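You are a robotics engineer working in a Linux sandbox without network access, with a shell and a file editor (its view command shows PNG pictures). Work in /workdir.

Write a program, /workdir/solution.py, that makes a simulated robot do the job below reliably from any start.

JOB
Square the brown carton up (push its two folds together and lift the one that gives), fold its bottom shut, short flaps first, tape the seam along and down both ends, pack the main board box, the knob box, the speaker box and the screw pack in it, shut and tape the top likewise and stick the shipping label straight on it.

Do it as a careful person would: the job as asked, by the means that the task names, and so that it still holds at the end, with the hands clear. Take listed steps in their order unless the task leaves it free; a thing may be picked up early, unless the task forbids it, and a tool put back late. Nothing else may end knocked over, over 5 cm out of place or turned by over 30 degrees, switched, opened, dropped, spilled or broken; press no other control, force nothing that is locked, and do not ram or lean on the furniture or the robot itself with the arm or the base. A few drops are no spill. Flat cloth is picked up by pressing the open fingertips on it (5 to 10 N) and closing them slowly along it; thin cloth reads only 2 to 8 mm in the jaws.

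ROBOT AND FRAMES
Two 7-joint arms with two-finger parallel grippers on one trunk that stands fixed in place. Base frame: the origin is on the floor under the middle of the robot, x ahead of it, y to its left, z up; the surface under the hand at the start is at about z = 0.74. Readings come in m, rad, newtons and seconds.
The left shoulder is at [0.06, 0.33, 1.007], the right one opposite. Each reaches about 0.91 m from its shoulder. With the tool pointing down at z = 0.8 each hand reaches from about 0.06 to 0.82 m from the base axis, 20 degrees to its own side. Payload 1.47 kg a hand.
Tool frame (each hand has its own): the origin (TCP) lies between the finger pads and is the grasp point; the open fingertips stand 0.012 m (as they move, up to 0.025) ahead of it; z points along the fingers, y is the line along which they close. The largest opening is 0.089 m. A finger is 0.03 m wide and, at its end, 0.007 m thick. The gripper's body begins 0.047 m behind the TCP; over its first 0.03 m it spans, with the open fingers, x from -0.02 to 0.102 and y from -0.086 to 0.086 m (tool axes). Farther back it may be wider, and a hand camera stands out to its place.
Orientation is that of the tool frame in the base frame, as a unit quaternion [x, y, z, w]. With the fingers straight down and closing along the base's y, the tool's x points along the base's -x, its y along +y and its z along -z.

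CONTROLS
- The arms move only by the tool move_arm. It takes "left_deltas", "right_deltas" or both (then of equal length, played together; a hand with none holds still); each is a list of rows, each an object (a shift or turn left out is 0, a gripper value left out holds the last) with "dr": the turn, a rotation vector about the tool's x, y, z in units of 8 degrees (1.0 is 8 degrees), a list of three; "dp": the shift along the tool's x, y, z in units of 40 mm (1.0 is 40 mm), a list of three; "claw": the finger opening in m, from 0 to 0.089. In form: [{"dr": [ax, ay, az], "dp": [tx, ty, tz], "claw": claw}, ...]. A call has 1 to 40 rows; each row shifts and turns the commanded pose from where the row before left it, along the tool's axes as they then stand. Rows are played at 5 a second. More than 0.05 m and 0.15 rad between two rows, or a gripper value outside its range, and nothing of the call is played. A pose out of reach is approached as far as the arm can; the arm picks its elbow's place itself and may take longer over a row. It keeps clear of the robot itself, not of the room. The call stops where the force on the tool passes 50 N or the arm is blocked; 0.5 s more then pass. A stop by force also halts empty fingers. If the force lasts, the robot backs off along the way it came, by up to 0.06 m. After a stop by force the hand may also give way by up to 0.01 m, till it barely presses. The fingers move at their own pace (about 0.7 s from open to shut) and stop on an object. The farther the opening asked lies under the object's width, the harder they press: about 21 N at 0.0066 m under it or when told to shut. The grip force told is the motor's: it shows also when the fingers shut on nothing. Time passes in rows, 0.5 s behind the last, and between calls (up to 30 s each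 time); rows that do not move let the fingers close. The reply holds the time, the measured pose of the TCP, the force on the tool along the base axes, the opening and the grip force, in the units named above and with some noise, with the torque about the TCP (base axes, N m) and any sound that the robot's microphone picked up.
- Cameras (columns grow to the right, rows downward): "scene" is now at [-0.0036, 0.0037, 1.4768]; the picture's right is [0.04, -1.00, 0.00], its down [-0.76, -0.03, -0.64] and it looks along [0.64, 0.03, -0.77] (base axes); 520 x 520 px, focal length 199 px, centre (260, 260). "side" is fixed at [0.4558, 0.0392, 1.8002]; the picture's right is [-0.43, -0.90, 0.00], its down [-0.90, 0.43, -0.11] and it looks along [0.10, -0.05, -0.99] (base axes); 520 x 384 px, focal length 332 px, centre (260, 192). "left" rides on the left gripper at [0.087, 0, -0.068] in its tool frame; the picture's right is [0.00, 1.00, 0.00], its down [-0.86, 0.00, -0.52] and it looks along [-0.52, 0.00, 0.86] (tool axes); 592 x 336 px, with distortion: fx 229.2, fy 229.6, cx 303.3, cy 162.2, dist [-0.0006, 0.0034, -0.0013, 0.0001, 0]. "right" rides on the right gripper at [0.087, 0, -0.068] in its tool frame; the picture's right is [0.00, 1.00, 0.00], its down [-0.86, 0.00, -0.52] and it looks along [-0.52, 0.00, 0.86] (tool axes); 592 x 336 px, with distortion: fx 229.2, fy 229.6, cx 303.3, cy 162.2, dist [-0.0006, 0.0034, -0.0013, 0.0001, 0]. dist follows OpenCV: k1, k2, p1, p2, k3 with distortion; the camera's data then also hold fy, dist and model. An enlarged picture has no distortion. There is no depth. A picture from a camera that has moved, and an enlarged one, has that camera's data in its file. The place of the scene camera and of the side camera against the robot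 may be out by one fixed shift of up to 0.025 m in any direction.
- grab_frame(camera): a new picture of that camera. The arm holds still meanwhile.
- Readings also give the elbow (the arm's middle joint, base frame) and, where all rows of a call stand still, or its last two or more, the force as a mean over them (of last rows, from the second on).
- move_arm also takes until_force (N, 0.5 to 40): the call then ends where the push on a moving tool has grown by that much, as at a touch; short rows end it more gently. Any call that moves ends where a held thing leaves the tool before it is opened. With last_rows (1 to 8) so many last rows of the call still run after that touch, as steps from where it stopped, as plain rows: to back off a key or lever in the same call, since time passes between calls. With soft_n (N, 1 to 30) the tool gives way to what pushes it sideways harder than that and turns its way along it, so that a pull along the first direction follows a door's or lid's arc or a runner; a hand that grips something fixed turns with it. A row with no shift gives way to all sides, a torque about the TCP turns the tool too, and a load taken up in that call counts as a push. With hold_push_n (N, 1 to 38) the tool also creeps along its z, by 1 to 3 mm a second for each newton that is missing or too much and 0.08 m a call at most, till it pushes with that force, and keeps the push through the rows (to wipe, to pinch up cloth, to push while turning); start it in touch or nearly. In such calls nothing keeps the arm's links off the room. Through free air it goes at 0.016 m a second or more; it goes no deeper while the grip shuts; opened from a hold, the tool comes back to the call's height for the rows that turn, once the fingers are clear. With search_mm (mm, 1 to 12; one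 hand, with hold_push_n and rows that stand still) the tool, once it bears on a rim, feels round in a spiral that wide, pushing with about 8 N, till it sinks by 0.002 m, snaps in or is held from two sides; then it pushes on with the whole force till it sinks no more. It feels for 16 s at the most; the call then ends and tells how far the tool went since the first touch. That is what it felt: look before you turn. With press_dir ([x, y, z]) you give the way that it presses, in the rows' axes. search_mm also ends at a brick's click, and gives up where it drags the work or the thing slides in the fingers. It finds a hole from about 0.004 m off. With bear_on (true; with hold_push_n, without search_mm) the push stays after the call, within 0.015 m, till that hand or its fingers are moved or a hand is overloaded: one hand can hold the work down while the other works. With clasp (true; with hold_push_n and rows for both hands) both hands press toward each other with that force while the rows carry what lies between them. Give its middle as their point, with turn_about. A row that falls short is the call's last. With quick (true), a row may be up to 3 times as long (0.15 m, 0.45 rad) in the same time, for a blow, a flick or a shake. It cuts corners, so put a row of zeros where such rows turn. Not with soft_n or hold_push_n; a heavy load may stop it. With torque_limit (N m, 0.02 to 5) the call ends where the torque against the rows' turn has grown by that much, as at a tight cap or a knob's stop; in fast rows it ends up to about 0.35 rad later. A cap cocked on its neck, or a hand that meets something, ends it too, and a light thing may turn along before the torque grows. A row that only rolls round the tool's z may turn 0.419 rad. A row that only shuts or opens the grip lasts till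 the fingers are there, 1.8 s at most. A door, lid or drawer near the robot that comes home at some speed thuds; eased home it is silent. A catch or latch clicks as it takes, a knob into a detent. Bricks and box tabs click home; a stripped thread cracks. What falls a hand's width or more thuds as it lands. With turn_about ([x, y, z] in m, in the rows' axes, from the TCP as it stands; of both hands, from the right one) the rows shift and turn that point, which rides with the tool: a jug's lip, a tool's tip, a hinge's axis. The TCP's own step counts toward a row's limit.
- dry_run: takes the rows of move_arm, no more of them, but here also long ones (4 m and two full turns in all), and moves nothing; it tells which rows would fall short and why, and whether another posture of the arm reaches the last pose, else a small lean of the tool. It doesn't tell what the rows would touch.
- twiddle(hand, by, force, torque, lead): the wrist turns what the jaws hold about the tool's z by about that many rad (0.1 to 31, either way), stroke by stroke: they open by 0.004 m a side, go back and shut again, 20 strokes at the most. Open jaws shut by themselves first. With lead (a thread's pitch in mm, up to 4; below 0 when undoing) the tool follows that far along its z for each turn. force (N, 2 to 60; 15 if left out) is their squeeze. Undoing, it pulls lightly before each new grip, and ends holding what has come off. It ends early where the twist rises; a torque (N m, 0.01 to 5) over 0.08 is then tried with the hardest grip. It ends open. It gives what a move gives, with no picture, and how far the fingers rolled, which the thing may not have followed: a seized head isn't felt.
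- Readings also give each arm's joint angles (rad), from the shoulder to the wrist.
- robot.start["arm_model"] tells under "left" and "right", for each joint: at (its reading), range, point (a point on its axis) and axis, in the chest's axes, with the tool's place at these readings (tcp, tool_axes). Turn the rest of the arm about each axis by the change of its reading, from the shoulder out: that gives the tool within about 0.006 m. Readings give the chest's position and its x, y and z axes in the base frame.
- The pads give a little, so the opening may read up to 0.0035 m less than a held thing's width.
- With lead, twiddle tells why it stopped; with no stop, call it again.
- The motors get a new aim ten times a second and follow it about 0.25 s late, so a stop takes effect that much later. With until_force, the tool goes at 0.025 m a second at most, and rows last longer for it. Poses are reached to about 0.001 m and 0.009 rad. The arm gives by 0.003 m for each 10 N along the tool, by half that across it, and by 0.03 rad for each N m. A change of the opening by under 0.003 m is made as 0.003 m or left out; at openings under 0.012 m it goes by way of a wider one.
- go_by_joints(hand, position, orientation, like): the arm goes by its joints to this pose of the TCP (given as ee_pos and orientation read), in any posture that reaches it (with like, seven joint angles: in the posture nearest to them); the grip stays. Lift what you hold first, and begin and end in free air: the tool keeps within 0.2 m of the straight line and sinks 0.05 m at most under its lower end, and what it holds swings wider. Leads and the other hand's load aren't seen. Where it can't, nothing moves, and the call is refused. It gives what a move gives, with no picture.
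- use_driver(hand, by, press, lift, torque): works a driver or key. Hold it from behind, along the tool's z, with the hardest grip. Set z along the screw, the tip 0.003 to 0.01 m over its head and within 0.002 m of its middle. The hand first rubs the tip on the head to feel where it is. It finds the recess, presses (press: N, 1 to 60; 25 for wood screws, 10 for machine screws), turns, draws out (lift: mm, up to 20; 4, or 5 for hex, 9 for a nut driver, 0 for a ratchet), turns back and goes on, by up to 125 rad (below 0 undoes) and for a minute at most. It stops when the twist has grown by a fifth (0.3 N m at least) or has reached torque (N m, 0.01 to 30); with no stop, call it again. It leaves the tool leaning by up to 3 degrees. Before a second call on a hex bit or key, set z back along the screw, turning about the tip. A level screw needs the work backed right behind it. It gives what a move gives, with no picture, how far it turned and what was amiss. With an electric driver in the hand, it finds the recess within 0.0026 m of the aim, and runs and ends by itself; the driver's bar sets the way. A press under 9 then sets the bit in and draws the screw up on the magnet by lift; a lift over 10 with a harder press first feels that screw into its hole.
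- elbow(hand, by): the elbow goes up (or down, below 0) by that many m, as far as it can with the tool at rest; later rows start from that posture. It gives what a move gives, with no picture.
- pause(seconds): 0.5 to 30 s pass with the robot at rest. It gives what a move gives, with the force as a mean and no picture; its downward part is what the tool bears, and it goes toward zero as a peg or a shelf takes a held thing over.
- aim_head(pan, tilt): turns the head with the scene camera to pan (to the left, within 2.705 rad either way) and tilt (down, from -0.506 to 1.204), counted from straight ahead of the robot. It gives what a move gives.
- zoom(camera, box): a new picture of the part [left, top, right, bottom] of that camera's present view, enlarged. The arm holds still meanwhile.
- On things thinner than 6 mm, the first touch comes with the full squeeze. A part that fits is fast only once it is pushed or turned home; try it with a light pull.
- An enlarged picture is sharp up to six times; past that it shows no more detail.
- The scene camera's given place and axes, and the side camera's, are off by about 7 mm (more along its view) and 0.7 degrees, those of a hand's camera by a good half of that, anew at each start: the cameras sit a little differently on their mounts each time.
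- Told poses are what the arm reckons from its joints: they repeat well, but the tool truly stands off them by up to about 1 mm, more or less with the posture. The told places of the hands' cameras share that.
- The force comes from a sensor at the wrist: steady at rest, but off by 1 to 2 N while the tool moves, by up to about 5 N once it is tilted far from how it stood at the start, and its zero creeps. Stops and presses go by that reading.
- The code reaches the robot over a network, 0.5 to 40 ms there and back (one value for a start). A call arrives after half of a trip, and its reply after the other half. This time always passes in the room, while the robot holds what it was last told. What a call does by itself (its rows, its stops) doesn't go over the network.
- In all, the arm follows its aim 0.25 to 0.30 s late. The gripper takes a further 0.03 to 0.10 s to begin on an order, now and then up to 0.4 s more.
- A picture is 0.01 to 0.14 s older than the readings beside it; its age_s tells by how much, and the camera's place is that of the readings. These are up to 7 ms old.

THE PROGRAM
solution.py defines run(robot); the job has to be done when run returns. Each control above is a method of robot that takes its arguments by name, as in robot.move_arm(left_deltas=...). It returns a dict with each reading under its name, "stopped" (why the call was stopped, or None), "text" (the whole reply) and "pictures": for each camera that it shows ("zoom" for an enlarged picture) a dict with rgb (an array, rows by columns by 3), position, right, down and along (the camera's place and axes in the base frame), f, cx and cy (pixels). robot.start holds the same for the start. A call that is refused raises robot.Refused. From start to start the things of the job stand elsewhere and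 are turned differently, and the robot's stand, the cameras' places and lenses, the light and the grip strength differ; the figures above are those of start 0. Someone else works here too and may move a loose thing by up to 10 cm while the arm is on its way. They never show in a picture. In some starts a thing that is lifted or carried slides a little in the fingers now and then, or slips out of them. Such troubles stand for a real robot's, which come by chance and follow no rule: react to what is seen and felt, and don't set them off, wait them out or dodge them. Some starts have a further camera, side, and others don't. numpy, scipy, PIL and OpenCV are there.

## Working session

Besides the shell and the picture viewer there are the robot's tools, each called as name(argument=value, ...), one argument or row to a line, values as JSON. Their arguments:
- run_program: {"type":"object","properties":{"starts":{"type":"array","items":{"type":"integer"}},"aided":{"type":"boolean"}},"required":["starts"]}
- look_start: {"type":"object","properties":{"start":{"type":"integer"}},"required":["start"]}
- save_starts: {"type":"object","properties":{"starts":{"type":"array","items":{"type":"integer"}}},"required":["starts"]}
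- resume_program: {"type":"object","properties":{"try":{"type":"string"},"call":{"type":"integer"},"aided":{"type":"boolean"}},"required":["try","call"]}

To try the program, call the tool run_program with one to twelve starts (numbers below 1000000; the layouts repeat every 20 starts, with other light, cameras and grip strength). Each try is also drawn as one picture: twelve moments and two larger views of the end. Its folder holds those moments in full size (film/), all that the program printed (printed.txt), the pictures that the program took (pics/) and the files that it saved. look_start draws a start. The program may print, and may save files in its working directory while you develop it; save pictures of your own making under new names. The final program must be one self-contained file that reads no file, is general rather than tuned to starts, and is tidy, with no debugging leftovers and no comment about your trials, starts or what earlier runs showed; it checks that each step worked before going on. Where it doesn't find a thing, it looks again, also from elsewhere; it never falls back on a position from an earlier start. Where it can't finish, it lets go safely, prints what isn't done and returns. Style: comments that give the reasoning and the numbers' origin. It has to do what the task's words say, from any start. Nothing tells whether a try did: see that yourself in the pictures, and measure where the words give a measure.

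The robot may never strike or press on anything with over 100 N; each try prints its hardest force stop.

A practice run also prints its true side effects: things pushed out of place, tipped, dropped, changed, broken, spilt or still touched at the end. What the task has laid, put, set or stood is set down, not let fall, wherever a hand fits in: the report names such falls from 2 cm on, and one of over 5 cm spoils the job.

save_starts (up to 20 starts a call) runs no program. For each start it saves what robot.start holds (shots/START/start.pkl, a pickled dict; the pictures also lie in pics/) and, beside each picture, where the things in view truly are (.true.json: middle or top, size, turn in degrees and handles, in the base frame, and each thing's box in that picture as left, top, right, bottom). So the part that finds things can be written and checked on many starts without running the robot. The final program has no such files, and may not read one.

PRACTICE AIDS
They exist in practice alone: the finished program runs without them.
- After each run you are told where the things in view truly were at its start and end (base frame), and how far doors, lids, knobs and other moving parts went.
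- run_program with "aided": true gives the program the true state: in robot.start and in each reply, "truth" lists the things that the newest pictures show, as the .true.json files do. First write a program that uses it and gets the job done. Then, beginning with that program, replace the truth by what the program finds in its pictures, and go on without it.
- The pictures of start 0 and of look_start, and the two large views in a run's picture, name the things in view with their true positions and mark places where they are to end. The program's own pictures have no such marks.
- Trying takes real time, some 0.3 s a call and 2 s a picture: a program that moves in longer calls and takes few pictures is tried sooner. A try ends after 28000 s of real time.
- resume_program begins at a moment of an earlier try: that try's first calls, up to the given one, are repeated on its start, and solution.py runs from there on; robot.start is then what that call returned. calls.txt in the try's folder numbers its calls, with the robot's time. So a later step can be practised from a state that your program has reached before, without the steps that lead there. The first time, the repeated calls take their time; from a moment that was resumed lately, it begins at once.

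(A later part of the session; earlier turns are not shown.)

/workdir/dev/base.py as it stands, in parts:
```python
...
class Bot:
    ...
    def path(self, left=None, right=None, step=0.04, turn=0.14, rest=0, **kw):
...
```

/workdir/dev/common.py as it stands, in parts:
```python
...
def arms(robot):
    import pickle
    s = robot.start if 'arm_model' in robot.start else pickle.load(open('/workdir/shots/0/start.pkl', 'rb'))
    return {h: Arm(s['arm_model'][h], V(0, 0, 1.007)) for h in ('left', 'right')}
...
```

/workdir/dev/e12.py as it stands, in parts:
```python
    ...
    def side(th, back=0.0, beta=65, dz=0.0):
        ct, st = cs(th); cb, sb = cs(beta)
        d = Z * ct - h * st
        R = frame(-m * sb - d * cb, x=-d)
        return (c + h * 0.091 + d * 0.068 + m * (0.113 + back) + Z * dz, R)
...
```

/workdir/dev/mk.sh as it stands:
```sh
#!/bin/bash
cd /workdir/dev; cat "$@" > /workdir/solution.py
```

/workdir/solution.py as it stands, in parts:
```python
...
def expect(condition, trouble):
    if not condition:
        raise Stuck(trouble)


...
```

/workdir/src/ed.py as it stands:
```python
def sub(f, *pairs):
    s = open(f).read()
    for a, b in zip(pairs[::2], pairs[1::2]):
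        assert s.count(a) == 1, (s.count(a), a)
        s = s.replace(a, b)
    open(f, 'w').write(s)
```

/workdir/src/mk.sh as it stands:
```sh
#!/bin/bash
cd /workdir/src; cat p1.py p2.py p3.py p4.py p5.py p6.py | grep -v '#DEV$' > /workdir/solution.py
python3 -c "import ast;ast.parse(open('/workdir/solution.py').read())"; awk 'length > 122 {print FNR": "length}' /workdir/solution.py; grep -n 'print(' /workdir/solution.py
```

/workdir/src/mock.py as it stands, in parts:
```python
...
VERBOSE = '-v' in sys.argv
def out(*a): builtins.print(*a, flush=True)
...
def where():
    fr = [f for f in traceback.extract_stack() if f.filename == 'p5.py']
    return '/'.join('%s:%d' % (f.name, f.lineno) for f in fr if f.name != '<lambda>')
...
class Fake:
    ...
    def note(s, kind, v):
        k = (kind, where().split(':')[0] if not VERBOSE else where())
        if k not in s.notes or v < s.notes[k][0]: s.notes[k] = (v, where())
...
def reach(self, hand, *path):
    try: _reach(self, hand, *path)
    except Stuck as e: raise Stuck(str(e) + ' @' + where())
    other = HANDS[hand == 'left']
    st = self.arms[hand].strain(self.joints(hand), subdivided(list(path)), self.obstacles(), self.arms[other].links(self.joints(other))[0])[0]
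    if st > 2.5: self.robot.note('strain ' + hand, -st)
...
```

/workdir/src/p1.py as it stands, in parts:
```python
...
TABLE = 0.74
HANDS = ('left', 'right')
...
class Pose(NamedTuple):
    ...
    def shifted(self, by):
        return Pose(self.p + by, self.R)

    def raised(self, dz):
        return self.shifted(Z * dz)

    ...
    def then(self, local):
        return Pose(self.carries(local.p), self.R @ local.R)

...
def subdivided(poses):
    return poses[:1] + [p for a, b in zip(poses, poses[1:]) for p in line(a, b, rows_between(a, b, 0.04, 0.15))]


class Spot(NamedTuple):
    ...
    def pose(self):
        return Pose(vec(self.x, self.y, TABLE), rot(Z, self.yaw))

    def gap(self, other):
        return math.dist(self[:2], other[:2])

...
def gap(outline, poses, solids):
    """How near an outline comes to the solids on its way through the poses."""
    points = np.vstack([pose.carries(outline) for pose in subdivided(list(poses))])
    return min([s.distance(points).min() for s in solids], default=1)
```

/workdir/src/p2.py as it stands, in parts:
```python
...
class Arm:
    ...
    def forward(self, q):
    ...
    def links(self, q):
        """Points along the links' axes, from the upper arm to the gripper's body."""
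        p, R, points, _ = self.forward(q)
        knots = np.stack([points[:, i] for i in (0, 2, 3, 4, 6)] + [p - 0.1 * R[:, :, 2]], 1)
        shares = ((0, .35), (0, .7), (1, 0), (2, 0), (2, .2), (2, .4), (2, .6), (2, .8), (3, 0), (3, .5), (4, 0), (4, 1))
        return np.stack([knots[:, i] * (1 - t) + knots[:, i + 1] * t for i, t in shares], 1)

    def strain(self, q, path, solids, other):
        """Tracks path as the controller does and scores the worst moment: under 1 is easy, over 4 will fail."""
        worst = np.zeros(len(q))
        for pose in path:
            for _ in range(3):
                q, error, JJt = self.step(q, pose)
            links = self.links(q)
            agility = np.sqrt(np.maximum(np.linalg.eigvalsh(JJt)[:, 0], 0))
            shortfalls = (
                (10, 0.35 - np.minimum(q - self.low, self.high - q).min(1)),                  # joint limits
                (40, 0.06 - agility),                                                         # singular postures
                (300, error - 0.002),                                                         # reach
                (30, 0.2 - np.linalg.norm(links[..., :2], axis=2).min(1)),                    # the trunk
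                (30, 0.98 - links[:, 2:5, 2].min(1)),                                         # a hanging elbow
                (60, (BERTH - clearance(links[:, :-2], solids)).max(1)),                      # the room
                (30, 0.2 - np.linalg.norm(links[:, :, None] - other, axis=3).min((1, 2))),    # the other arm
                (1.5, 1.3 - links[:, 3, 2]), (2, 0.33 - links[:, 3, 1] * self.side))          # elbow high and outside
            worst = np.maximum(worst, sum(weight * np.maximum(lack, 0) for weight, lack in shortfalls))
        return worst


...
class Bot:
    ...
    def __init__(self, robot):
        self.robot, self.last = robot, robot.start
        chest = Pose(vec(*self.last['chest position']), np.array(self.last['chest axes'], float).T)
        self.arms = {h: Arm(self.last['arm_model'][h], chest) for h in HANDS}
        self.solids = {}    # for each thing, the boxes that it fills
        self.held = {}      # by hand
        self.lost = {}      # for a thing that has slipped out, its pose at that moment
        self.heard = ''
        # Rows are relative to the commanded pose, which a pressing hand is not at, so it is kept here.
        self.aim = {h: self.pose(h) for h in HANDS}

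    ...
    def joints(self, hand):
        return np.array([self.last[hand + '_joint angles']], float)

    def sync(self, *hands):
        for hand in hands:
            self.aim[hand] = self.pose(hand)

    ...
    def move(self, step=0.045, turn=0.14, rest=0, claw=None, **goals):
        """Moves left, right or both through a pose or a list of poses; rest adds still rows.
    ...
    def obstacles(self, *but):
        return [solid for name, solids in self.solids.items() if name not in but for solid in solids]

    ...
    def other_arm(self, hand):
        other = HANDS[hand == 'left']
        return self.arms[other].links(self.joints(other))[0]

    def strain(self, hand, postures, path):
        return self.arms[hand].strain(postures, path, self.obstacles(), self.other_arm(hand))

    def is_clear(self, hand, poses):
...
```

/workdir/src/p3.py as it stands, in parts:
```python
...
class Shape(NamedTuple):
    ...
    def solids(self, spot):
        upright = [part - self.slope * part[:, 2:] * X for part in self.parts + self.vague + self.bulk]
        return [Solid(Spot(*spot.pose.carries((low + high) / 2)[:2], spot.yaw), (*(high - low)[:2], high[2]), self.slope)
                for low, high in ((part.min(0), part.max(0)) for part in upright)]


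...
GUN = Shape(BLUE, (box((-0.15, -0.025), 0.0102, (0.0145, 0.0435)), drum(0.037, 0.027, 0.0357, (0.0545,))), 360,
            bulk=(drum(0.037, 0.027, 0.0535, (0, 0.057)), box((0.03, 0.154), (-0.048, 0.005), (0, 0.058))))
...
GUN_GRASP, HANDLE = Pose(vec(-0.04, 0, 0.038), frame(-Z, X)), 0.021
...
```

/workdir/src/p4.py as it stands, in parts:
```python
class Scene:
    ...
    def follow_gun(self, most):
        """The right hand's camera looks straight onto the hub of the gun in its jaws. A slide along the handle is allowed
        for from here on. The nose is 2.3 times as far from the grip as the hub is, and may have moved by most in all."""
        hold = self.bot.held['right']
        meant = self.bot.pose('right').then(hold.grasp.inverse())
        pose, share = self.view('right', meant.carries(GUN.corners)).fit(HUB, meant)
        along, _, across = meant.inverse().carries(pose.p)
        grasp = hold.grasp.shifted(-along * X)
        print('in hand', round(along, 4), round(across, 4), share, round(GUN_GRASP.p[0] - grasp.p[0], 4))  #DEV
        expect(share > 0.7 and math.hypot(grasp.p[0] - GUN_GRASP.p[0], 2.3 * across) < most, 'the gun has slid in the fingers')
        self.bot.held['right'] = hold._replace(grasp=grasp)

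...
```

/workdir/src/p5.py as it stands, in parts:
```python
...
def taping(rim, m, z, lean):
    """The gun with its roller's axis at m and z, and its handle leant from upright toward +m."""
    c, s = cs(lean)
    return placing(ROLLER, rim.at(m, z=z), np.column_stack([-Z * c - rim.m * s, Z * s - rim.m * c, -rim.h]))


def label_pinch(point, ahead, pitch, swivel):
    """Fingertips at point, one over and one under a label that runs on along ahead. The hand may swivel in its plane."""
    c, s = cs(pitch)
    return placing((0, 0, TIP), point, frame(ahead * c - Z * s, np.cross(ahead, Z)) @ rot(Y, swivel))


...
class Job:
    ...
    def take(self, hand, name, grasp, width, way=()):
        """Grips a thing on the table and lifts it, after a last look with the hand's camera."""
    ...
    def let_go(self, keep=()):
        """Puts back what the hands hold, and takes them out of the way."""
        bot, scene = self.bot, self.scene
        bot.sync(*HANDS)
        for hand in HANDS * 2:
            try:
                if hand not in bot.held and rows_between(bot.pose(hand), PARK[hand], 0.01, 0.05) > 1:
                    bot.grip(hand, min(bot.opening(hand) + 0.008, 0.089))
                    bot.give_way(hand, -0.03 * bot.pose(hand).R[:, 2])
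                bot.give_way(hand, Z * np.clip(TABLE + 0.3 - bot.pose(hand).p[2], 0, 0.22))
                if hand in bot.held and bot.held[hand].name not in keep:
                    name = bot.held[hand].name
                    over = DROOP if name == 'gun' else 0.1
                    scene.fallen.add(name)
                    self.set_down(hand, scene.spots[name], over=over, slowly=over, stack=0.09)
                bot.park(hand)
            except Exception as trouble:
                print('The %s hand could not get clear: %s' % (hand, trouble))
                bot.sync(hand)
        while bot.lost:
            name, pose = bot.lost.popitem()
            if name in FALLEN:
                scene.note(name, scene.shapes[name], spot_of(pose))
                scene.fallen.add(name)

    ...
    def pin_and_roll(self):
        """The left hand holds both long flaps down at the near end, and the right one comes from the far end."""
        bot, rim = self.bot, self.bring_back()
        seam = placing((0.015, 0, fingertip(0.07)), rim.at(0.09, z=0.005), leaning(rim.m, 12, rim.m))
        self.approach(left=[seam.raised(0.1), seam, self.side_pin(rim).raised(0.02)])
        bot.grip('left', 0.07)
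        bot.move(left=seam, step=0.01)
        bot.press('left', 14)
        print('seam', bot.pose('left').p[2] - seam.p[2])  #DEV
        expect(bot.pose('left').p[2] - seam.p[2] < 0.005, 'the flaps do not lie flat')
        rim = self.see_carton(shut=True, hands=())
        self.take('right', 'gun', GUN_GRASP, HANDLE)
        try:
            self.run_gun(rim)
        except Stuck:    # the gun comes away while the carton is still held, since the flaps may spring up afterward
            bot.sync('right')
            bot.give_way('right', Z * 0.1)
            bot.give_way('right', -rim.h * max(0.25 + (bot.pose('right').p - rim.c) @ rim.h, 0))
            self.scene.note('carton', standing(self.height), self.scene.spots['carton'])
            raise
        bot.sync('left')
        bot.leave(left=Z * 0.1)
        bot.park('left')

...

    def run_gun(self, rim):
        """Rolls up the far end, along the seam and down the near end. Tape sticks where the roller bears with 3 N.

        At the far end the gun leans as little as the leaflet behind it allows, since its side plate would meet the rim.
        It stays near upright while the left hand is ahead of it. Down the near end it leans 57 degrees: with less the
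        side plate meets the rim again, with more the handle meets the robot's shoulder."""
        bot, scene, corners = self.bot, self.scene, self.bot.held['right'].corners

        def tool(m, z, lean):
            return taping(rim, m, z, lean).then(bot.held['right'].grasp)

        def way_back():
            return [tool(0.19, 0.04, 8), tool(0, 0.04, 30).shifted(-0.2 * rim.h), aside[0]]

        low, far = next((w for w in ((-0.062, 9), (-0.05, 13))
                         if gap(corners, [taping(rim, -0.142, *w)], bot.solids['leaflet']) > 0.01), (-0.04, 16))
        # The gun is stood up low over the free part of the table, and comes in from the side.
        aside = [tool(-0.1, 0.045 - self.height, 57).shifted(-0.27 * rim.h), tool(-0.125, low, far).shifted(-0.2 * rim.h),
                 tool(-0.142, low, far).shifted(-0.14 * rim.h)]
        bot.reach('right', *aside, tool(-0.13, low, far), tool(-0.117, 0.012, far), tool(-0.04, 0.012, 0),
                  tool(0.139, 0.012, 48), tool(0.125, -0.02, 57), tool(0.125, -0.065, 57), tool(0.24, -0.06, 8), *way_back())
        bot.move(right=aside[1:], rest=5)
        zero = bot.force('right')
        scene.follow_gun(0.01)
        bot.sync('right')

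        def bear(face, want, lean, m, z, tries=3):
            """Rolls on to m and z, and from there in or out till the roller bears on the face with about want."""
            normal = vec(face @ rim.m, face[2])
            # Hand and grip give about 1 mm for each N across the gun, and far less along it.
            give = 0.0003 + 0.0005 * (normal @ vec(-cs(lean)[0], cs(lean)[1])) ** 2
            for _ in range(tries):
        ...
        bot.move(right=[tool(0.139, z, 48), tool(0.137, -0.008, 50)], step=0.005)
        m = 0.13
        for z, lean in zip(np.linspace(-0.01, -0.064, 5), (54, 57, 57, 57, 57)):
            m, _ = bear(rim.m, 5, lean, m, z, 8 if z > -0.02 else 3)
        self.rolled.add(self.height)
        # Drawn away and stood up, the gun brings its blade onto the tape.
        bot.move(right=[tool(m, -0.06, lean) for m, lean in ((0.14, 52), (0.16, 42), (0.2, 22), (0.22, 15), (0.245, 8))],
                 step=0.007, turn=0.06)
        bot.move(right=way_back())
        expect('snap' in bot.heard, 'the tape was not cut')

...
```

```bash
cd /workdir/src; cp p1.py p1_v9.py; cp p2.py p2_v9.py; cp p5.py p5_v9.py; grep -n "def strain\|def other_arm\|^class Bot\|^class Arm" p1.py p2.py; cat > /tmp/e.py <<'EOF'
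import sys; sys.path.insert(0, '/workdir/src')
import ed
ed.sub('p2.py',
'''    def strain(self, q, path, solids, other):
''', '''    def shoulder_room(self, q):
        """How far the end of a gun's handle would be from the middle of the housing that stands out beside the shoulder."""
        p, R, points, axes = self.forward(q)
        end = p - 0.11 * R[:, :, 0] - points[:, 1] - 0.04 * axes[:, 2]
        return np.min([np.linalg.norm(end - side * axes[:, 1], axis=1) for side in (0.09, -0.09)], 0)

    def strain(self, q, path, solids, other):
''',
'''                (30, 0.98 - links[:, 2:5, 2].min(1)), ''',
'''                (50, 0.095 - self.shoulder_room(q)),                                          # the shoulder
                (30, 0.98 - links[:, 2:5, 2].min(1)), ''',
'''(30, 0.2 - np.linalg.norm(links[:, :, None] - other, axis=3).min((1, 2))),    # the other arm''',
'''(30, 0.2 - np.linalg.norm(links[:, :, None] - other, axis=3).min((1, 2), initial=1)),    # the other arm''',
'''        self.heard = \'\'
''', '''        self.heard = \'\'
        self.right_of_way = False    # the other arm will have made way by the time a path gets to it
''',
'''        return self.arms[hand].strain(postures, path, self.obstacles(), self.other_arm(hand))
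''', '''        other = np.empty((0, 3)) if self.right_of_way else self.other_arm(hand)
        return self.arms[hand].strain(postures, path, self.obstacles(), other)
''')
ed.sub('p5.py',
'''def label_pinch(point, ahead, pitch, swivel):
''', '''def gun_run(rim, low, far):
    """The gun's way in outline: three poses to get to the far end, seven along the carton, and three to get back.
    It is stood up low over the free part of the table, and comes in from the side."""
    def aside(h, *where):
        return taping(rim, *where).shifted(-h * rim.h)

    start = aside(0.27, -0.1, TABLE + 0.045 - rim.c[2], 57)
    along = ((-0.13, low, far), (-0.117, 0.012, far), (-0.04, 0.012, 0), (0.139, 0.012, 48), (0.125, -0.02, 57),
             (0.125, -0.065, 57), (0.24, -0.06, 8))
    return [start, aside(0.2, -0.125, low, far), aside(0.14, -0.142, low, far), *[taping(rim, *w) for w in along],
            taping(rim, 0.19, 0.04, 8), aside(0.2, 0, 0.04, 30), start]


def label_pinch(point, ahead, pitch, swivel):
''',
'''        """The left hand holds both long flaps down at the near end, and the right one comes from the far end."""
''', '''        """The left hand holds both long flaps down at the near end, and the right one comes from the far end.
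        There the gun leans as little as the leaflet behind it allows, since its side plate would meet the rim."""
''',
'''        self.take('right', 'gun', GUN_GRASP, HANDLE)
        try:
            self.run_gun(rim)
''', '''        low, far = next((w for w in ((-0.062, 9), (-0.05, 13))
                         if gap(GUN.corners, [taping(rim, -0.142, *w)], bot.solids['leaflet']) > 0.01), (-0.04, 16))
        way = [pose.then(GUN_GRASP) for pose in [self.scene.spots['gun'].pose.raised(0.1), *gun_run(rim, low, far)]]
        bot.right_of_way = True
        self.take('right', 'gun', GUN_GRASP, HANDLE, way)
        bot.reach('right', *way[1:])
        bot.right_of_way = False
        try:
            self.run_gun(rim, low, far)
''',
'''    def run_gun(self, rim):
''', '''    def run_gun(self, rim, low, far):
''',
'''        At the far end the gun leans as little as the leaflet behind it allows, since its side plate would meet the rim.
        It stays near upright while the left hand is ahead of it. Down the near end it leans 57 degrees: with less the
        side plate meets the rim again, with more the handle meets the robot's shoulder."""
        bot, scene, corners = self.bot, self.scene, self.bot.held['right'].corners
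''', '''        The gun stays near upright while the left hand is ahead of it. Down the near end it leans 57 degrees:
        with less its side plate meets the rim, with more its handle meets the robot's shoulder."""
        bot, scene, run = self.bot, self.scene, gun_run(rim, low, far)
''',
'''        def way_back():
            return [tool(0.19, 0.04, 8), tool(0, 0.04, 30).shifted(-0.2 * rim.h), aside[0]]

        low, far = next((w for w in ((-0.062, 9), (-0.05, 13))
                         if gap(corners, [taping(rim, -0.142, *w)], bot.solids['leaflet']) > 0.01), (-0.04, 16))
        # The gun is stood up low over the free part of the table, and comes in from the side.
        aside = [tool(-0.1, 0.045 - self.height, 57).shifted(-0.27 * rim.h), tool(-0.125, low, far).shifted(-0.2 * rim.h),
                 tool(-0.142, low, far).shifted(-0.14 * rim.h)]
        bot.reach('right', *aside, tool(-0.13, low, far), tool(-0.117, 0.012, far), tool(-0.04, 0.012, 0),
                  tool(0.139, 0.012, 48), tool(0.125, -0.02, 57), tool(0.125, -0.065, 57), tool(0.24, -0.06, 8), *way_back())
        bot.move(right=aside[1:], rest=5)
''', '''        bot.move(right=[pose.then(GUN_GRASP) for pose in run[1:3]], rest=5)
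''',
'''        bot.move(right=way_back())
''', '''        bot.move(right=[pose.then(bot.held['right'].grasp) for pose in run[-3:]])
''',
'''        bot.sync(*HANDS)
        for hand in HANDS * 2:
''', '''        bot.sync(*HANDS)
        bot.right_of_way = False
        for hand in HANDS * 2:
''')
EOF
python3 /tmp/e.py; sed -n 1,200p mock.py | grep -n "run_gun\|pin_and\|argv\|def \|^class " | head -50
```

```text
p2.py:27:class Arm:
p2.py:81:    def strain(self, q, path, solids, other):
p2.py:115:class Bot:
p2.py:234:    def other_arm(self, hand):
p2.py:238:    def strain(self, hand, postures, path):
7:VERBOSE = '-v' in sys.argv
8:def out(*a): builtins.print(*a, flush=True)
9:def print(*a, **k):
11:def where():
14:def expect(c, trouble):
17:class Fake:
19:    def __init__(s, n):
25:    def fk(s, h):
27:    def reply(s, text=''):
35:    def note(s, kind, v):
38:    def watch(s):
60:    def move_arm(s, until_force=None, hold_push_n=None, bear_on=None, press_dir=None, **D):
83:    def go_by_joints(s, hand, position, orientation, like):
91:    def pause(s, seconds): s.t += seconds; return s.reply()
92:    def aim_head(s, **k): return s.reply()
93:def generate(seed):
95:    def dense(c):
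109:def survey(self):
111:    if '-g' in sys.argv: l, e = generate(self.bot.robot.seed); out('   e=%.2f' % e, ' '.join('%s(%.2f %.2f %.0f)' % (k[:2], *v) for k, v in l.items()))
117:    if '-r' in sys.argv:
130:def look(self, name, shape, around, radius, camera='scene', turn=180):
135:def contains(self, name): self.scene.overlook('left', self.scene.spots['carton'], 0.38); return True
138:def squeeze(self, across):
143:def init(self, robot): _init(self, robot); robot.job = self
147:def reach(self, hand, *path):
155:def aside(self, name, least=0.003):
159:def press(self, hand, force, slide=0 * X):
166:def touch(self, hand, goal, force):
170:if '-f' in sys.argv:
171:    def steps(self):
172:        def flip():
180:if '-p' in sys.argv:
181:    def steps(self):
182:        def prep():
186:if '-t' in sys.argv:
187:    def steps(self):
188:        def prep(height):
193:if '-l' in sys.argv:
194:    def steps(self):
195:        def prep():
200:for n in [int(a) for a in sys.argv[1:] if a[0] != '-']:
```

```bash
cd /workdir/src; sed -n 17,92p mock.py; sed -n 143,220p mock.py
```

```text
class Fake:
    class Refused(Exception): pass
    def __init__(s, n):
        s.start = pickle.load(open('../shots/%d/start.pkl' % n, 'rb')); b = Bot(s); s.arms = b.arms
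        s.q = {h: b.joints(h) for h in HANDS}; s.cmd = {h: s.fk(h) for h in HANDS}; s.w = {h: 0.089 for h in HANDS}; s.t = 0; s.calls = 0
        for h in HANDS:
            s.start[h + '_ee_pos'] = s.cmd[h].p; s.start[h + '_orientation'] = Rotation.from_matrix(s.cmd[h].R).as_quat()
        s.notes = {}; s.job = None; s.jumps = s.spins = 0
    def fk(s, h):
        p, R, _, _ = s.arms[h].forward(s.q[h]); return Pose(p[0], R[0])
    def reply(s, text=''):
        s.calls += 1
        r = {'stopped': None, 'text': text, 'clock': s.t}
        for h in HANDS:
            p = s.fk(h)
            r.update({h + '_ee_pos': p.p, h + '_orientation': Rotation.from_matrix(p.R).as_quat(), h + '_contact_force': [0, 0, 0],
                      h + '_gripper_width': s.w[h], h + '_joint angles': s.q[h][0]})
        return r
    def note(s, kind, v):
        k = (kind, where().split(':')[0] if not VERBOSE else where())
        if k not in s.notes or v < s.notes[k][0]: s.notes[k] = (v, where())
    def watch(s):
        links = {h: s.arms[h].links(s.q[h])[0] for h in HANDS}
        g = np.linalg.norm(links['left'][:, None] - links['right'], axis=2).min()
        if g < 0.135: s.note('arm-arm', g)
        b = s.job.bot
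        for h in HANDS:
            a = s.arms[h]; m = np.minimum(s.q[h] - a.low, a.high - s.q[h]).min()
            if m < 0.08: s.note('limit ' + h, m)
            pts = s.fk(h).carries(hand_outline(s.w[h]))
            for name, sol in b.solids.items():
                if name == 'carton': continue
                d = min(x.distance(pts).min() for x in sol)
                if d < 0.004 and not any(w in where() for w in ('take', 'set_down', 'draw_out')) and not (name == 'label' and 'peel' in where()): s.note('hand %s %s' % (h, name), d)
                if h in b.held and b.held[h].name != name:
                    d = min(x.distance(s.fk(h).then(b.held[h].grasp.inverse()).carries(b.held[h].corners)).min() for x in sol)
                    if d < 0.004: s.note('load %s %s' % (h, name), d)
            for name, sol in b.solids.items():
                d = clearance(links[h][:-2], sol).min()
                if d < 0.06 and not (name == "carton" and d > 0.025): s.note('links %s %s' % (h, name), d)
            if pts[:, 2].min() < TABLE - 0.001 and 'set_down' not in where() and 'square' not in where(): s.note('table ' + h, pts[:, 2].min() - TABLE)
        d = np.linalg.norm(s.fk('left').carries(b.outline('left'))[:, None] - s.fk('right').carries(b.outline('right')), axis=2).min()
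        if d < 0.02: s.note('hand-hand', d)
    def move_arm(s, until_force=None, hold_push_n=None, bear_on=None, press_dir=None, **D):
        D = {k[:-7]: v for k, v in D.items()}
        assert len({len(v) for v in D.values()}) == 1 and 1 <= len(next(iter(D.values()))) <= 40
        for i in range(len(next(iter(D.values())))):
            for h, rows in D.items():
                r = rows[i]; dp = np.array(r['dp']) * 0.04; dr = np.array(r['dr']) * math.radians(8)
                assert np.linalg.norm(dp) <= 0.05 and np.linalg.norm(dr) <= 0.15, (dp, dr)
                s.cmd[h] = s.cmd[h].then(Pose(dp, Rotation.from_rotvec(dr).as_matrix()))
                if 'claw' in r:
                    assert 0 <= r['claw'] <= 0.089
                    s.w[h] = r['claw']
                    fr = sys._getframe()
                    while fr and fr.f_code.co_name != 'take': fr = fr.f_back
                    if fr and r['claw'] == 0: s.w[h] = fr.f_locals['width']
                    elif r['claw'] == 0 and 'turn_gun_over' in where(): s.w[h] = HANDLE
                    elif r['claw'] == 0 and 'peel_label' in where(): s.w[h] = PAPER_THIN
                for _ in range(4):
                    s.q[h], e, _ = s.arms[h].step(s.q[h], s.cmd[h]); s.q[h] = np.clip(s.q[h], s.arms[h].low, s.arms[h].high)
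                if e[0] > 0.004:
                    s.cmd[h] = s.fk(h); return s.reply(h + ' hand out of reach @' + where())
            s.t += 0.2; s.watch()
        s.t += 0.5
        return s.reply('heard: snap')
    def go_by_joints(s, hand, position, orientation, like):
        q0 = s.q[hand]; s.jumps += 1
        if np.linalg.norm(s.fk(hand).p - position) < 0.02: s.spins += 1
        if VERBOSE: out('    joints', hand, np.round(like, 1), where())
        for t in np.linspace(0, 1, 12): s.q[hand] = q0 + (np.array([like]) - q0) * t; s.watch()
        s.cmd[hand] = Pose(vec(*position), Rotation.from_quat(orientation).as_matrix())
        for _ in range(3): s.q[hand], e, _ = s.arms[hand].step(s.q[hand], s.cmd[hand])
        s.t += 4; return s.reply()
    def pause(s, seconds): s.t += seconds; return s.reply()
    def aim_head(s, **k): return s.reply()
def init(self, robot): _init(self, robot); robot.job = self
Job.__init__ = init
_plan = Bot.plan
_reach = Bot.reach
def reach(self, hand, *path):
    try: _reach(self, hand, *path)
    except Stuck as e: raise Stuck(str(e) + ' @' + where())
    other = HANDS[hand == 'left']
    st = self.arms[hand].strain(self.joints(hand), subdivided(list(path)), self.obstacles(), self.arms[other].links(self.joints(other))[0])[0]
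    if st > 2.5: self.robot.note('strain ' + hand, -st)
Bot.reach = reach
_aside = Job.shift
def aside(self, name, least=0.003):
    a = self.scene.spots[name]; r = _aside(self, name); out('   aside', name, least, r, np.round(a, 2), '->', np.round(self.scene.spots[name], 2)); return r
Job.shift = aside
_draw, _press = Job.draw_out, Bot.press
def press(self, hand, force, slide=0 * X):
    _press(self, hand, force, slide)
    if slide.any():
        job = self.robot.job; name = sys._getframe(1).f_locals['name']; s = job.scene.spots[name]
        job.scene.note(name, job.scene.shapes[name], Spot(s.x + slide[0], s.y + slide[1], s.yaw)); out('   drawn', name, hand, slide, sys._getframe(1).f_locals['lean'])
Bot.press = press
_touch = Bot.touch
def touch(self, hand, goal, force):
    r = _touch(self, hand, goal, force)
    return r or sys._getframe(1).f_code.co_name == 'draw_out'
Bot.touch = touch
if '-f' in sys.argv:
    def steps(self):
        def flip():
            self.scene.note('carton', standing(UPENDED), self.along); self.gun_home = self.scene.spots['gun']
            for k in ITEMS:
                if self.hinders(ITEMS[k], self.scene.spots[k]): self.bot.solids.pop(k, None)
            g = self.gun_home
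            self.scene.note('gun', FLIPPED, Spot(g.x - 0.03, g.y - 0.03, g.yaw + 30)); self.put_gun(g)
        return [('look', self.look_round), ('flip', flip)]
    Job.steps = steps
if '-p' in sys.argv:
    def steps(self):
        def prep():
            self.height = UPRIGHT; self.scene.note('carton', standing(UPRIGHT), self.across)
        return [('look', self.look_round), ('room', self.make_room), ('prep', prep)] + [('pack ' + k, lambda k=k: self.pack(k)) for k in SLOTS]
    Job.steps = steps
if '-t' in sys.argv:
    def steps(self):
        def prep(height):
            self.height = height; self.scene.note('carton', standing(height), self.along)
            for k in ITEMS: self.bot.solids.pop(k, None)
        return [('look', self.look_round)] + [s for h in (UPENDED, UPRIGHT) for s in (('prep', lambda h=h: prep(h)), ('tape', self.tape), ('put', lambda: self.put_gun(self.gun_home)))]
    Job.steps = steps
if '-l' in sys.argv:
    def steps(self):
        def prep():
            self.height = UPRIGHT; self.scene.note('carton', standing(UPRIGHT, True), self.along)
            for k in ITEMS: self.bot.solids.pop(k, None)
        return [('look', self.look_round), ('prep', prep), ('peel', self.peel_label), ('lay', self.lay_label), ('rub', self.rub_label)]
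    Job.steps = steps
for n in [int(a) for a in sys.argv[1:] if a[0] != '-']:
    t0 = time.time(); r = Fake(n % 20); r.n = n % 20; r.seed = n; out('== layout', n)
    try: run(r)
    except Exception: out(traceback.format_exc()[-900:])
    for (k, _), (v, w) in r.notes.items(): out('   %s %.3f %s' % (k, v, w))
    out('   sim %.0f s, %d calls, %d jumps, %d spins, cpu %.0f' % (r.t, r.calls, r.jumps, r.spins, time.time() - t0))
```

```bash
cd /workdir/src; cat > /tmp/e.py <<'EOF'
import sys; sys.path.insert(0, '/workdir/src')
import ed
ed.sub('mock.py',
'''        b = s.job.bot
        for h in HANDS:
''', '''        b = s.job.bot
        if 'right' in b.held and s.arms['right'].shoulder_room(s.q['right'])[0] < 0.12: s.note('shoulder q1=x', s.arms['right'].shoulder_room(s.q['right'])[0])
        for h in HANDS:
''',
'''        if VERBOSE: out('    joints', hand, np.round(like, 1), where())
''', '''        if VERBOSE or hand in s.job.bot.held and s.job.bot.held[hand].name == 'gun': out('    joints', hand, np.round(q0[0], 1), np.round(like, 1), where())
''',
'''    st = self.arms[hand].strain(self.joints(hand), subdivided(list(path)), self.obstacles(), self.arms[other].links(self.joints(other))[0])[0]
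''', '''    st = self.strain(hand, self.joints(hand), subdivided(list(path)))[0]
    if self.right_of_way and hand in self.held: out('    tape from', np.round(self.joints(hand)[0], 2), 'strain %.2f' % st)
''')
EOF
python3 /tmp/e.py; export OMP_NUM_THREADS=1; (timeout 560 python3 mock.py 11 13 5 8 > /tmp/m1.txt 2>&1 &) ; timeout 560 python3 mock.py 12 15 9 7 > /tmp/m2.txt 2>&1; sleep 5; cat /tmp/m1.txt /tmp/m2.txt | cut -c1-190
```

```text
== layout 11
   aside main board box 0.003 True [ 0.4   0.02 87.  ] -> [0.5  0.26 0.  ]
   aside screw pack 0.003 True [  0.7   -0.11 224.  ] -> [0.38 0.26 0.  ]
    tape from [-0.54  0.87 -0.38  1.52  1.06  2.28 -0.52] strain 1.27
    tape from [-0.54  0.87 -0.38  1.52  1.06  2.28 -0.52] strain 1.08
   The carton is packed, taped and labelled.
   hand-hand 0.020 fold_far_flap:733
   hand-hand 0.016 fold_last_flap:761
   hand-hand 0.018 tape:773/pin_and_roll:799/run_gun:864/bear:845
   shoulder q1=x 0.092 tape:773/pin_and_roll:799/run_gun:879/bear:845
   sim 1160 s, 542 calls, 25 jumps, 1 spins, cpu 155
== layout 13
   aside speaker box 0.003 False [  0.42   0.11 136.  ] -> [  0.42   0.11 136.  ]
   drawn speaker box left [-0.05   0.087  0.   ] 0
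   aside speaker box 0.003 True [  0.37   0.19 136.  ] -> [ 0.52  0.26 90.  ]
    tape from [-0.58  0.85 -0.31  1.52  1.03  2.25 -0.5 ] strain 1.47
    tape from [-1.38  1.    0.78  1.6   0.53  1.81 -0.11] strain 0.91
   The carton is packed, taped and labelled.
   hand-hand 0.020 fold_far_flap:733
   hand-hand 0.016 fold_last_flap:761
   hand-hand 0.018 tape:773/pin_and_roll:799/run_gun:864/bear:845
   shoulder q1=x 0.094 tape:773/pin_and_roll:799/run_gun:882
   sim 1137 s, 535 calls, 23 jumps, 0 spins, cpu 154
== layout 5
    tape from [-0.54  0.87 -0.39  1.52  1.07  2.29 -0.52] strain 1.27
    tape from [-0.57  0.86 -0.34  1.52  1.05  2.26 -0.51] strain 1.17
   The carton is packed, taped and labelled.
   hand left label 0.000 square_up:536/push_folds:563
   hand left main board box -0.001 square_up:536/push_folds:559
   hand-hand 0.020 fold_far_flap:733
   hand-hand 0.016 fold_last_flap:761
   hand-hand 0.018 tape:773/pin_and_roll:799/run_gun:864/bear:845
   shoulder q1=x 0.089 tape:773/pin_and_roll:799/run_gun:879/bear:845
   sim 1127 s, 529 calls, 20 jumps, 0 spins, cpu 127
== layout 8
    tape from [-0.58  0.83 -0.21  1.54  1.01  2.19 -0.46] strain 1.27
== layout 12
    tape from [-0.56  0.86 -0.36  1.52  1.05  2.27 -0.51] strain 1.27
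   aside main board box 0.003 True [  0.4    0.04 -15.  ] -> [0.5  0.22 0.  ]
    tape from [-1.36  0.98  0.74  1.59  0.55  1.82 -0.13] strain 0.94
   The carton is packed, taped and labelled.
   hand-hand 0.020 fold_far_flap:733
   hand-hand 0.016 fold_last_flap:761
   hand-hand 0.018 tape:773/pin_and_roll:799/run_gun:864/bear:845
   shoulder q1=x 0.092 tape:773/pin_and_roll:799/run_gun:876
   sim 1150 s, 543 calls, 22 jumps, 0 spins, cpu 115
== layout 15
   aside main board box 0.003 True [0.3  0.11 1.  ] -> [ 0.42  0.28 90.  ]
    tape from [-0.59  0.85 -0.31  1.52  1.03  2.25 -0.5 ] strain 1.51
    tape from [-1.39  1.    0.78  1.6   0.53  1.81 -0.11] strain 0.89
   The carton is packed, taped and labelled.
   hand-hand 0.020 fold_far_flap:733
   hand-hand 0.016 fold_last_flap:761
   hand-hand 0.018 tape:773/pin_and_roll:799/run_gun:864/bear:845
   shoulder q1=x 0.093 tape:773/pin_and_roll:799/run_gun:882
   sim 1133 s, 530 calls, 26 jumps, 1 spins, cpu 148
== layout 9
    tape from [-0.55  0.86 -0.36  1.52  1.05  2.27 -0.51] strain 1.28
    tape from [-1.38  1.    0.77  1.6   0.54  1.81 -0.12] strain 0.85
   The carton is packed, taped and labelled.
   hand-hand 0.020 fold_far_flap:733
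   hand-hand 0.016 fold_last_flap:761
   hand-hand 0.018 tape:773/pin_and_roll:799/run_gun:864/bear:845
   shoulder q1=x 0.096 tape:773/pin_and_roll:799/run_gun:876
   sim 1095 s, 514 calls, 23 jumps, 0 spins, cpu 117
== layout 7
   aside speaker box 0.003 True [  0.62   0.04 267.  ] -> [0.5  0.28 0.  ]
    tape from [-0.76  0.92 -0.01  1.37  0.99  2.13 -0.32] strain 1.41
    tape from [-0.74  0.92 -0.04  1.37  1.01  2.14 -0.33] strain 1.49
   The carton is packed, taped and labelled.
   load left label -0.001 make_room:460/move_aside:470/shift:488/take:239/lift:255
   hand-hand 0.020 fold_far_flap:733
   hand-hand 0.016 fold_last_flap:761
   hand-hand 0.018 tape:773/pin_and_roll:799/run_gun:864/bear:845
   shoulder q1=x 0.109 tape:773/pin_and_roll:799/run_gun:879/bear:845
   sim 1113 s, 527 calls, 15 jumps, 0 spins, cpu 141
```

```bash
cd /workdir/src; cat > /tmp/e.py <<'EOF'
import sys; sys.path.insert(0, '/workdir/src')
import ed
ed.sub('p2.py',
'''        """How far the end of a gun's handle would be from the middle of the housing that stands out beside the shoulder."""
        p, R, points, axes = self.forward(q)
        end = p - 0.11 * R[:, :, 0] - points[:, 1] - 0.04 * axes[:, 2]
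        return np.min([np.linalg.norm(end - side * axes[:, 1], axis=1) for side in (0.09, -0.09)], 0)
''', '''        """How far the end of a gun's handle would be from the middle of the housing that stands out beside the shoulder,
        which is 0.07 m in radius. It is to pass in front; behind it, the first joint would swing to its limit."""
        p, R, points, axes = self.forward(q)
        end = p - 0.11 * R[:, :, 0] - (points[:, 1] + 0.09 * axes[:, 1] + 0.04 * axes[:, 2])
        ahead = np.cross(axes[:, 1], axes[:, 2])
        return np.linalg.norm(end - ahead * (end * ahead).sum(1, keepdims=True).clip(-0.15, 0), axis=1)
''')
EOF
python3 /tmp/e.py; export OMP_NUM_THREADS=1; (timeout 560 python3 mock.py 13 12 10 8 > /tmp/m1.txt 2>&1 &) ; timeout 560 python3 mock.py 15 9 11 6 > /tmp/m2.txt 2>&1; sleep 5; cat /tmp/m1.txt /tmp/m2.txt | grep -v hand-hand | cut -c1-190
```

```text
== layout 13
   aside speaker box 0.003 False [  0.42   0.11 136.  ] -> [  0.42   0.11 136.  ]
   drawn speaker box left [-0.05   0.087  0.   ] 0
   aside speaker box 0.003 True [  0.37   0.19 136.  ] -> [ 0.52  0.26 90.  ]
    tape from [-0.58  0.85 -0.31  1.52  1.03  2.25 -0.5 ] strain 1.47
    tape from [-0.53  0.87 -0.38  1.52  1.07  2.28 -0.52] strain 1.09
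   The carton is packed, taped and labelled.
   shoulder q1=x 0.094 tape:773/pin_and_roll:799/run_gun:882
   sim 1141 s, 535 calls, 28 jumps, 0 spins, cpu 159
== layout 12
    tape from [-0.56  0.86 -0.36  1.52  1.05  2.27 -0.51] strain 1.27
   aside main board box 0.003 True [  0.4    0.04 -15.  ] -> [0.5  0.22 0.  ]
    tape from [-0.58  0.86 -0.32  1.52  1.04  2.26 -0.5 ] strain 1.23
   The carton is packed, taped and labelled.
   shoulder q1=x 0.088 tape:773/pin_and_roll:799/run_gun:879/bear:845
   sim 1148 s, 543 calls, 21 jumps, 0 spins, cpu 141
== layout 10
   aside main board box 0.003 True [  0.42   0.09 107.  ] -> [0.44 0.12 0.  ]
    tape from [-0.56  0.83 -0.23  1.54  1.02  2.2  -0.47] strain 1.23
    tape from [-0.58  0.83 -0.21  1.54  1.01  2.19 -0.46] strain 1.06
   The carton is packed, taped and labelled.
   shoulder q1=x 0.093 tape:773/pin_and_roll:799/run_gun:879/bear:845
   sim 1119 s, 528 calls, 23 jumps, 0 spins, cpu 149
== layout 8
    tape from [-0.58  0.83 -0.21  1.54  1.01  2.19 -0.46] strain 1.27
== layout 15
   aside main board box 0.003 True [0.3  0.11 1.  ] -> [ 0.42  0.28 90.  ]
    tape from [-0.59  0.85 -0.31  1.52  1.03  2.25 -0.5 ] strain 1.51
    tape from [-0.56  0.86 -0.34  1.52  1.05  2.26 -0.51] strain 1.16
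   The carton is packed, taped and labelled.
   shoulder q1=x 0.089 tape:773/pin_and_roll:799/run_gun:879/bear:845
   sim 1137 s, 530 calls, 28 jumps, 2 spins, cpu 156
== layout 9
    tape from [-0.55  0.86 -0.36  1.52  1.05  2.27 -0.51] strain 1.28
    tape from [-0.58  0.86 -0.32  1.52  1.04  2.26 -0.5 ] strain 1.24
   The carton is packed, taped and labelled.
   shoulder q1=x 0.088 tape:773/pin_and_roll:799/run_gun:879/bear:845
   sim 1090 s, 514 calls, 21 jumps, 0 spins, cpu 128
== layout 11
   aside main board box 0.003 True [ 0.4   0.02 87.  ] -> [0.5  0.26 0.  ]
   aside screw pack 0.003 True [  0.7   -0.11 224.  ] -> [0.38 0.26 0.  ]
    tape from [-0.54  0.87 -0.38  1.52  1.06  2.28 -0.52] strain 1.27
    tape from [-0.54  0.87 -0.38  1.52  1.06  2.28 -0.52] strain 1.08
   The carton is packed, taped and labelled.
   shoulder q1=x 0.092 tape:773/pin_and_roll:799/run_gun:879/bear:845
   sim 1163 s, 542 calls, 26 jumps, 1 spins, cpu 176
== layout 6
   aside main board box 0.003 True [  0.56   0.01 -25.  ] -> [ 0.48  0.2  90.  ]
   aside knob box 0.003 True [  0.41  -0.02 266.  ] -> [  0.56   0.28 270.  ]
    tape from [-0.57  0.83 -0.22  1.54  1.02  2.19 -0.47] strain 1.23
```

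```bash
cd /workdir/src; ./mk.sh; python3 -m pyflakes ../solution.py 2>&1 | head
```

```text
925: 127
1400:                print('The %s hand could not get clear: %s' % (hand, trouble))
2006:                print('Trouble trying to %s: %s' % (what, trouble))
2010:            print('Not done: ' + '; '.join(what for what, _ in steps[done:]))
2012:    print('The carton is packed, taped and labelled.')
python3.13: No module named pyflakes
```

```bash
cd /workdir/src; sed -n 925p ../solution.py; cat > /tmp/e.py <<'EOF'
import sys; sys.path.insert(0, '/workdir/src')
import ed
ed.sub('p4.py',
'''        expect(share > 0.7 and math.hypot(grasp.p[0] - GUN_GRASP.p[0], 2.3 * across) < most, 'the gun has slid in the fingers')
''', '''        slid = math.hypot(grasp.p[0] - GUN_GRASP.p[0], 2.3 * across)
        expect(share > 0.7 and slid < most, 'the gun has slid in the fingers')
''')
EOF
python3 /tmp/e.py; ./mk.sh; sed -n 236,262p ../solution.py
```

```text
        expect(share > 0.7 and math.hypot(grasp.p[0] - GUN_GRASP.p[0], 2.3 * across) < most, 'the gun has slid in the fingers')
1401:                print('The %s hand could not get clear: %s' % (hand, trouble))
2007:                print('Trouble trying to %s: %s' % (what, trouble))
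2011:            print('Not done: ' + '; '.join(what for what, _ in steps[done:]))
2013:    print('The carton is packed, taped and labelled.')
            q = np.clip(q, self.low, self.high)
        return q[error < 0.002]

    def links(self, q):
        """Points along the links' axes, from the upper arm to the gripper's body."""
        p, R, points, _ = self.forward(q)
        knots = np.stack([points[:, i] for i in (0, 2, 3, 4, 6)] + [p - 0.1 * R[:, :, 2]], 1)
        shares = ((0, .35), (0, .7), (1, 0), (2, 0), (2, .2), (2, .4), (2, .6), (2, .8), (3, 0), (3, .5), (4, 0), (4, 1))
        return np.stack([knots[:, i] * (1 - t) + knots[:, i + 1] * t for i, t in shares], 1)

    def shoulder_room(self, q):
        """How far the end of a gun's handle would be from the middle of the housing that stands out beside the shoulder,
        which is 0.07 m in radius. It is to pass in front; behind it, the first joint would swing to its limit."""
        p, R, points, axes = self.forward(q)
        end = p - 0.11 * R[:, :, 0] - (points[:, 1] + 0.09 * axes[:, 1] + 0.04 * axes[:, 2])
        ahead = np.cross(axes[:, 1], axes[:, 2])
        return np.linalg.norm(end - ahead * (end * ahead).sum(1, keepdims=True).clip(-0.15, 0), axis=1)

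    def strain(self, q, path, solids, other):
        """Tracks path as the controller does and scores the worst moment: under 1 is easy, over 4 will fail."""
        worst = np.zeros(len(q))
        for pose in path:
            for _ in range(3):
                q, error, JJt = self.step(q, pose)
            links = self.links(q)
            agility = np.sqrt(np.maximum(np.linalg.eigvalsh(JJt)[:, 0], 0))
            shortfalls = (
```

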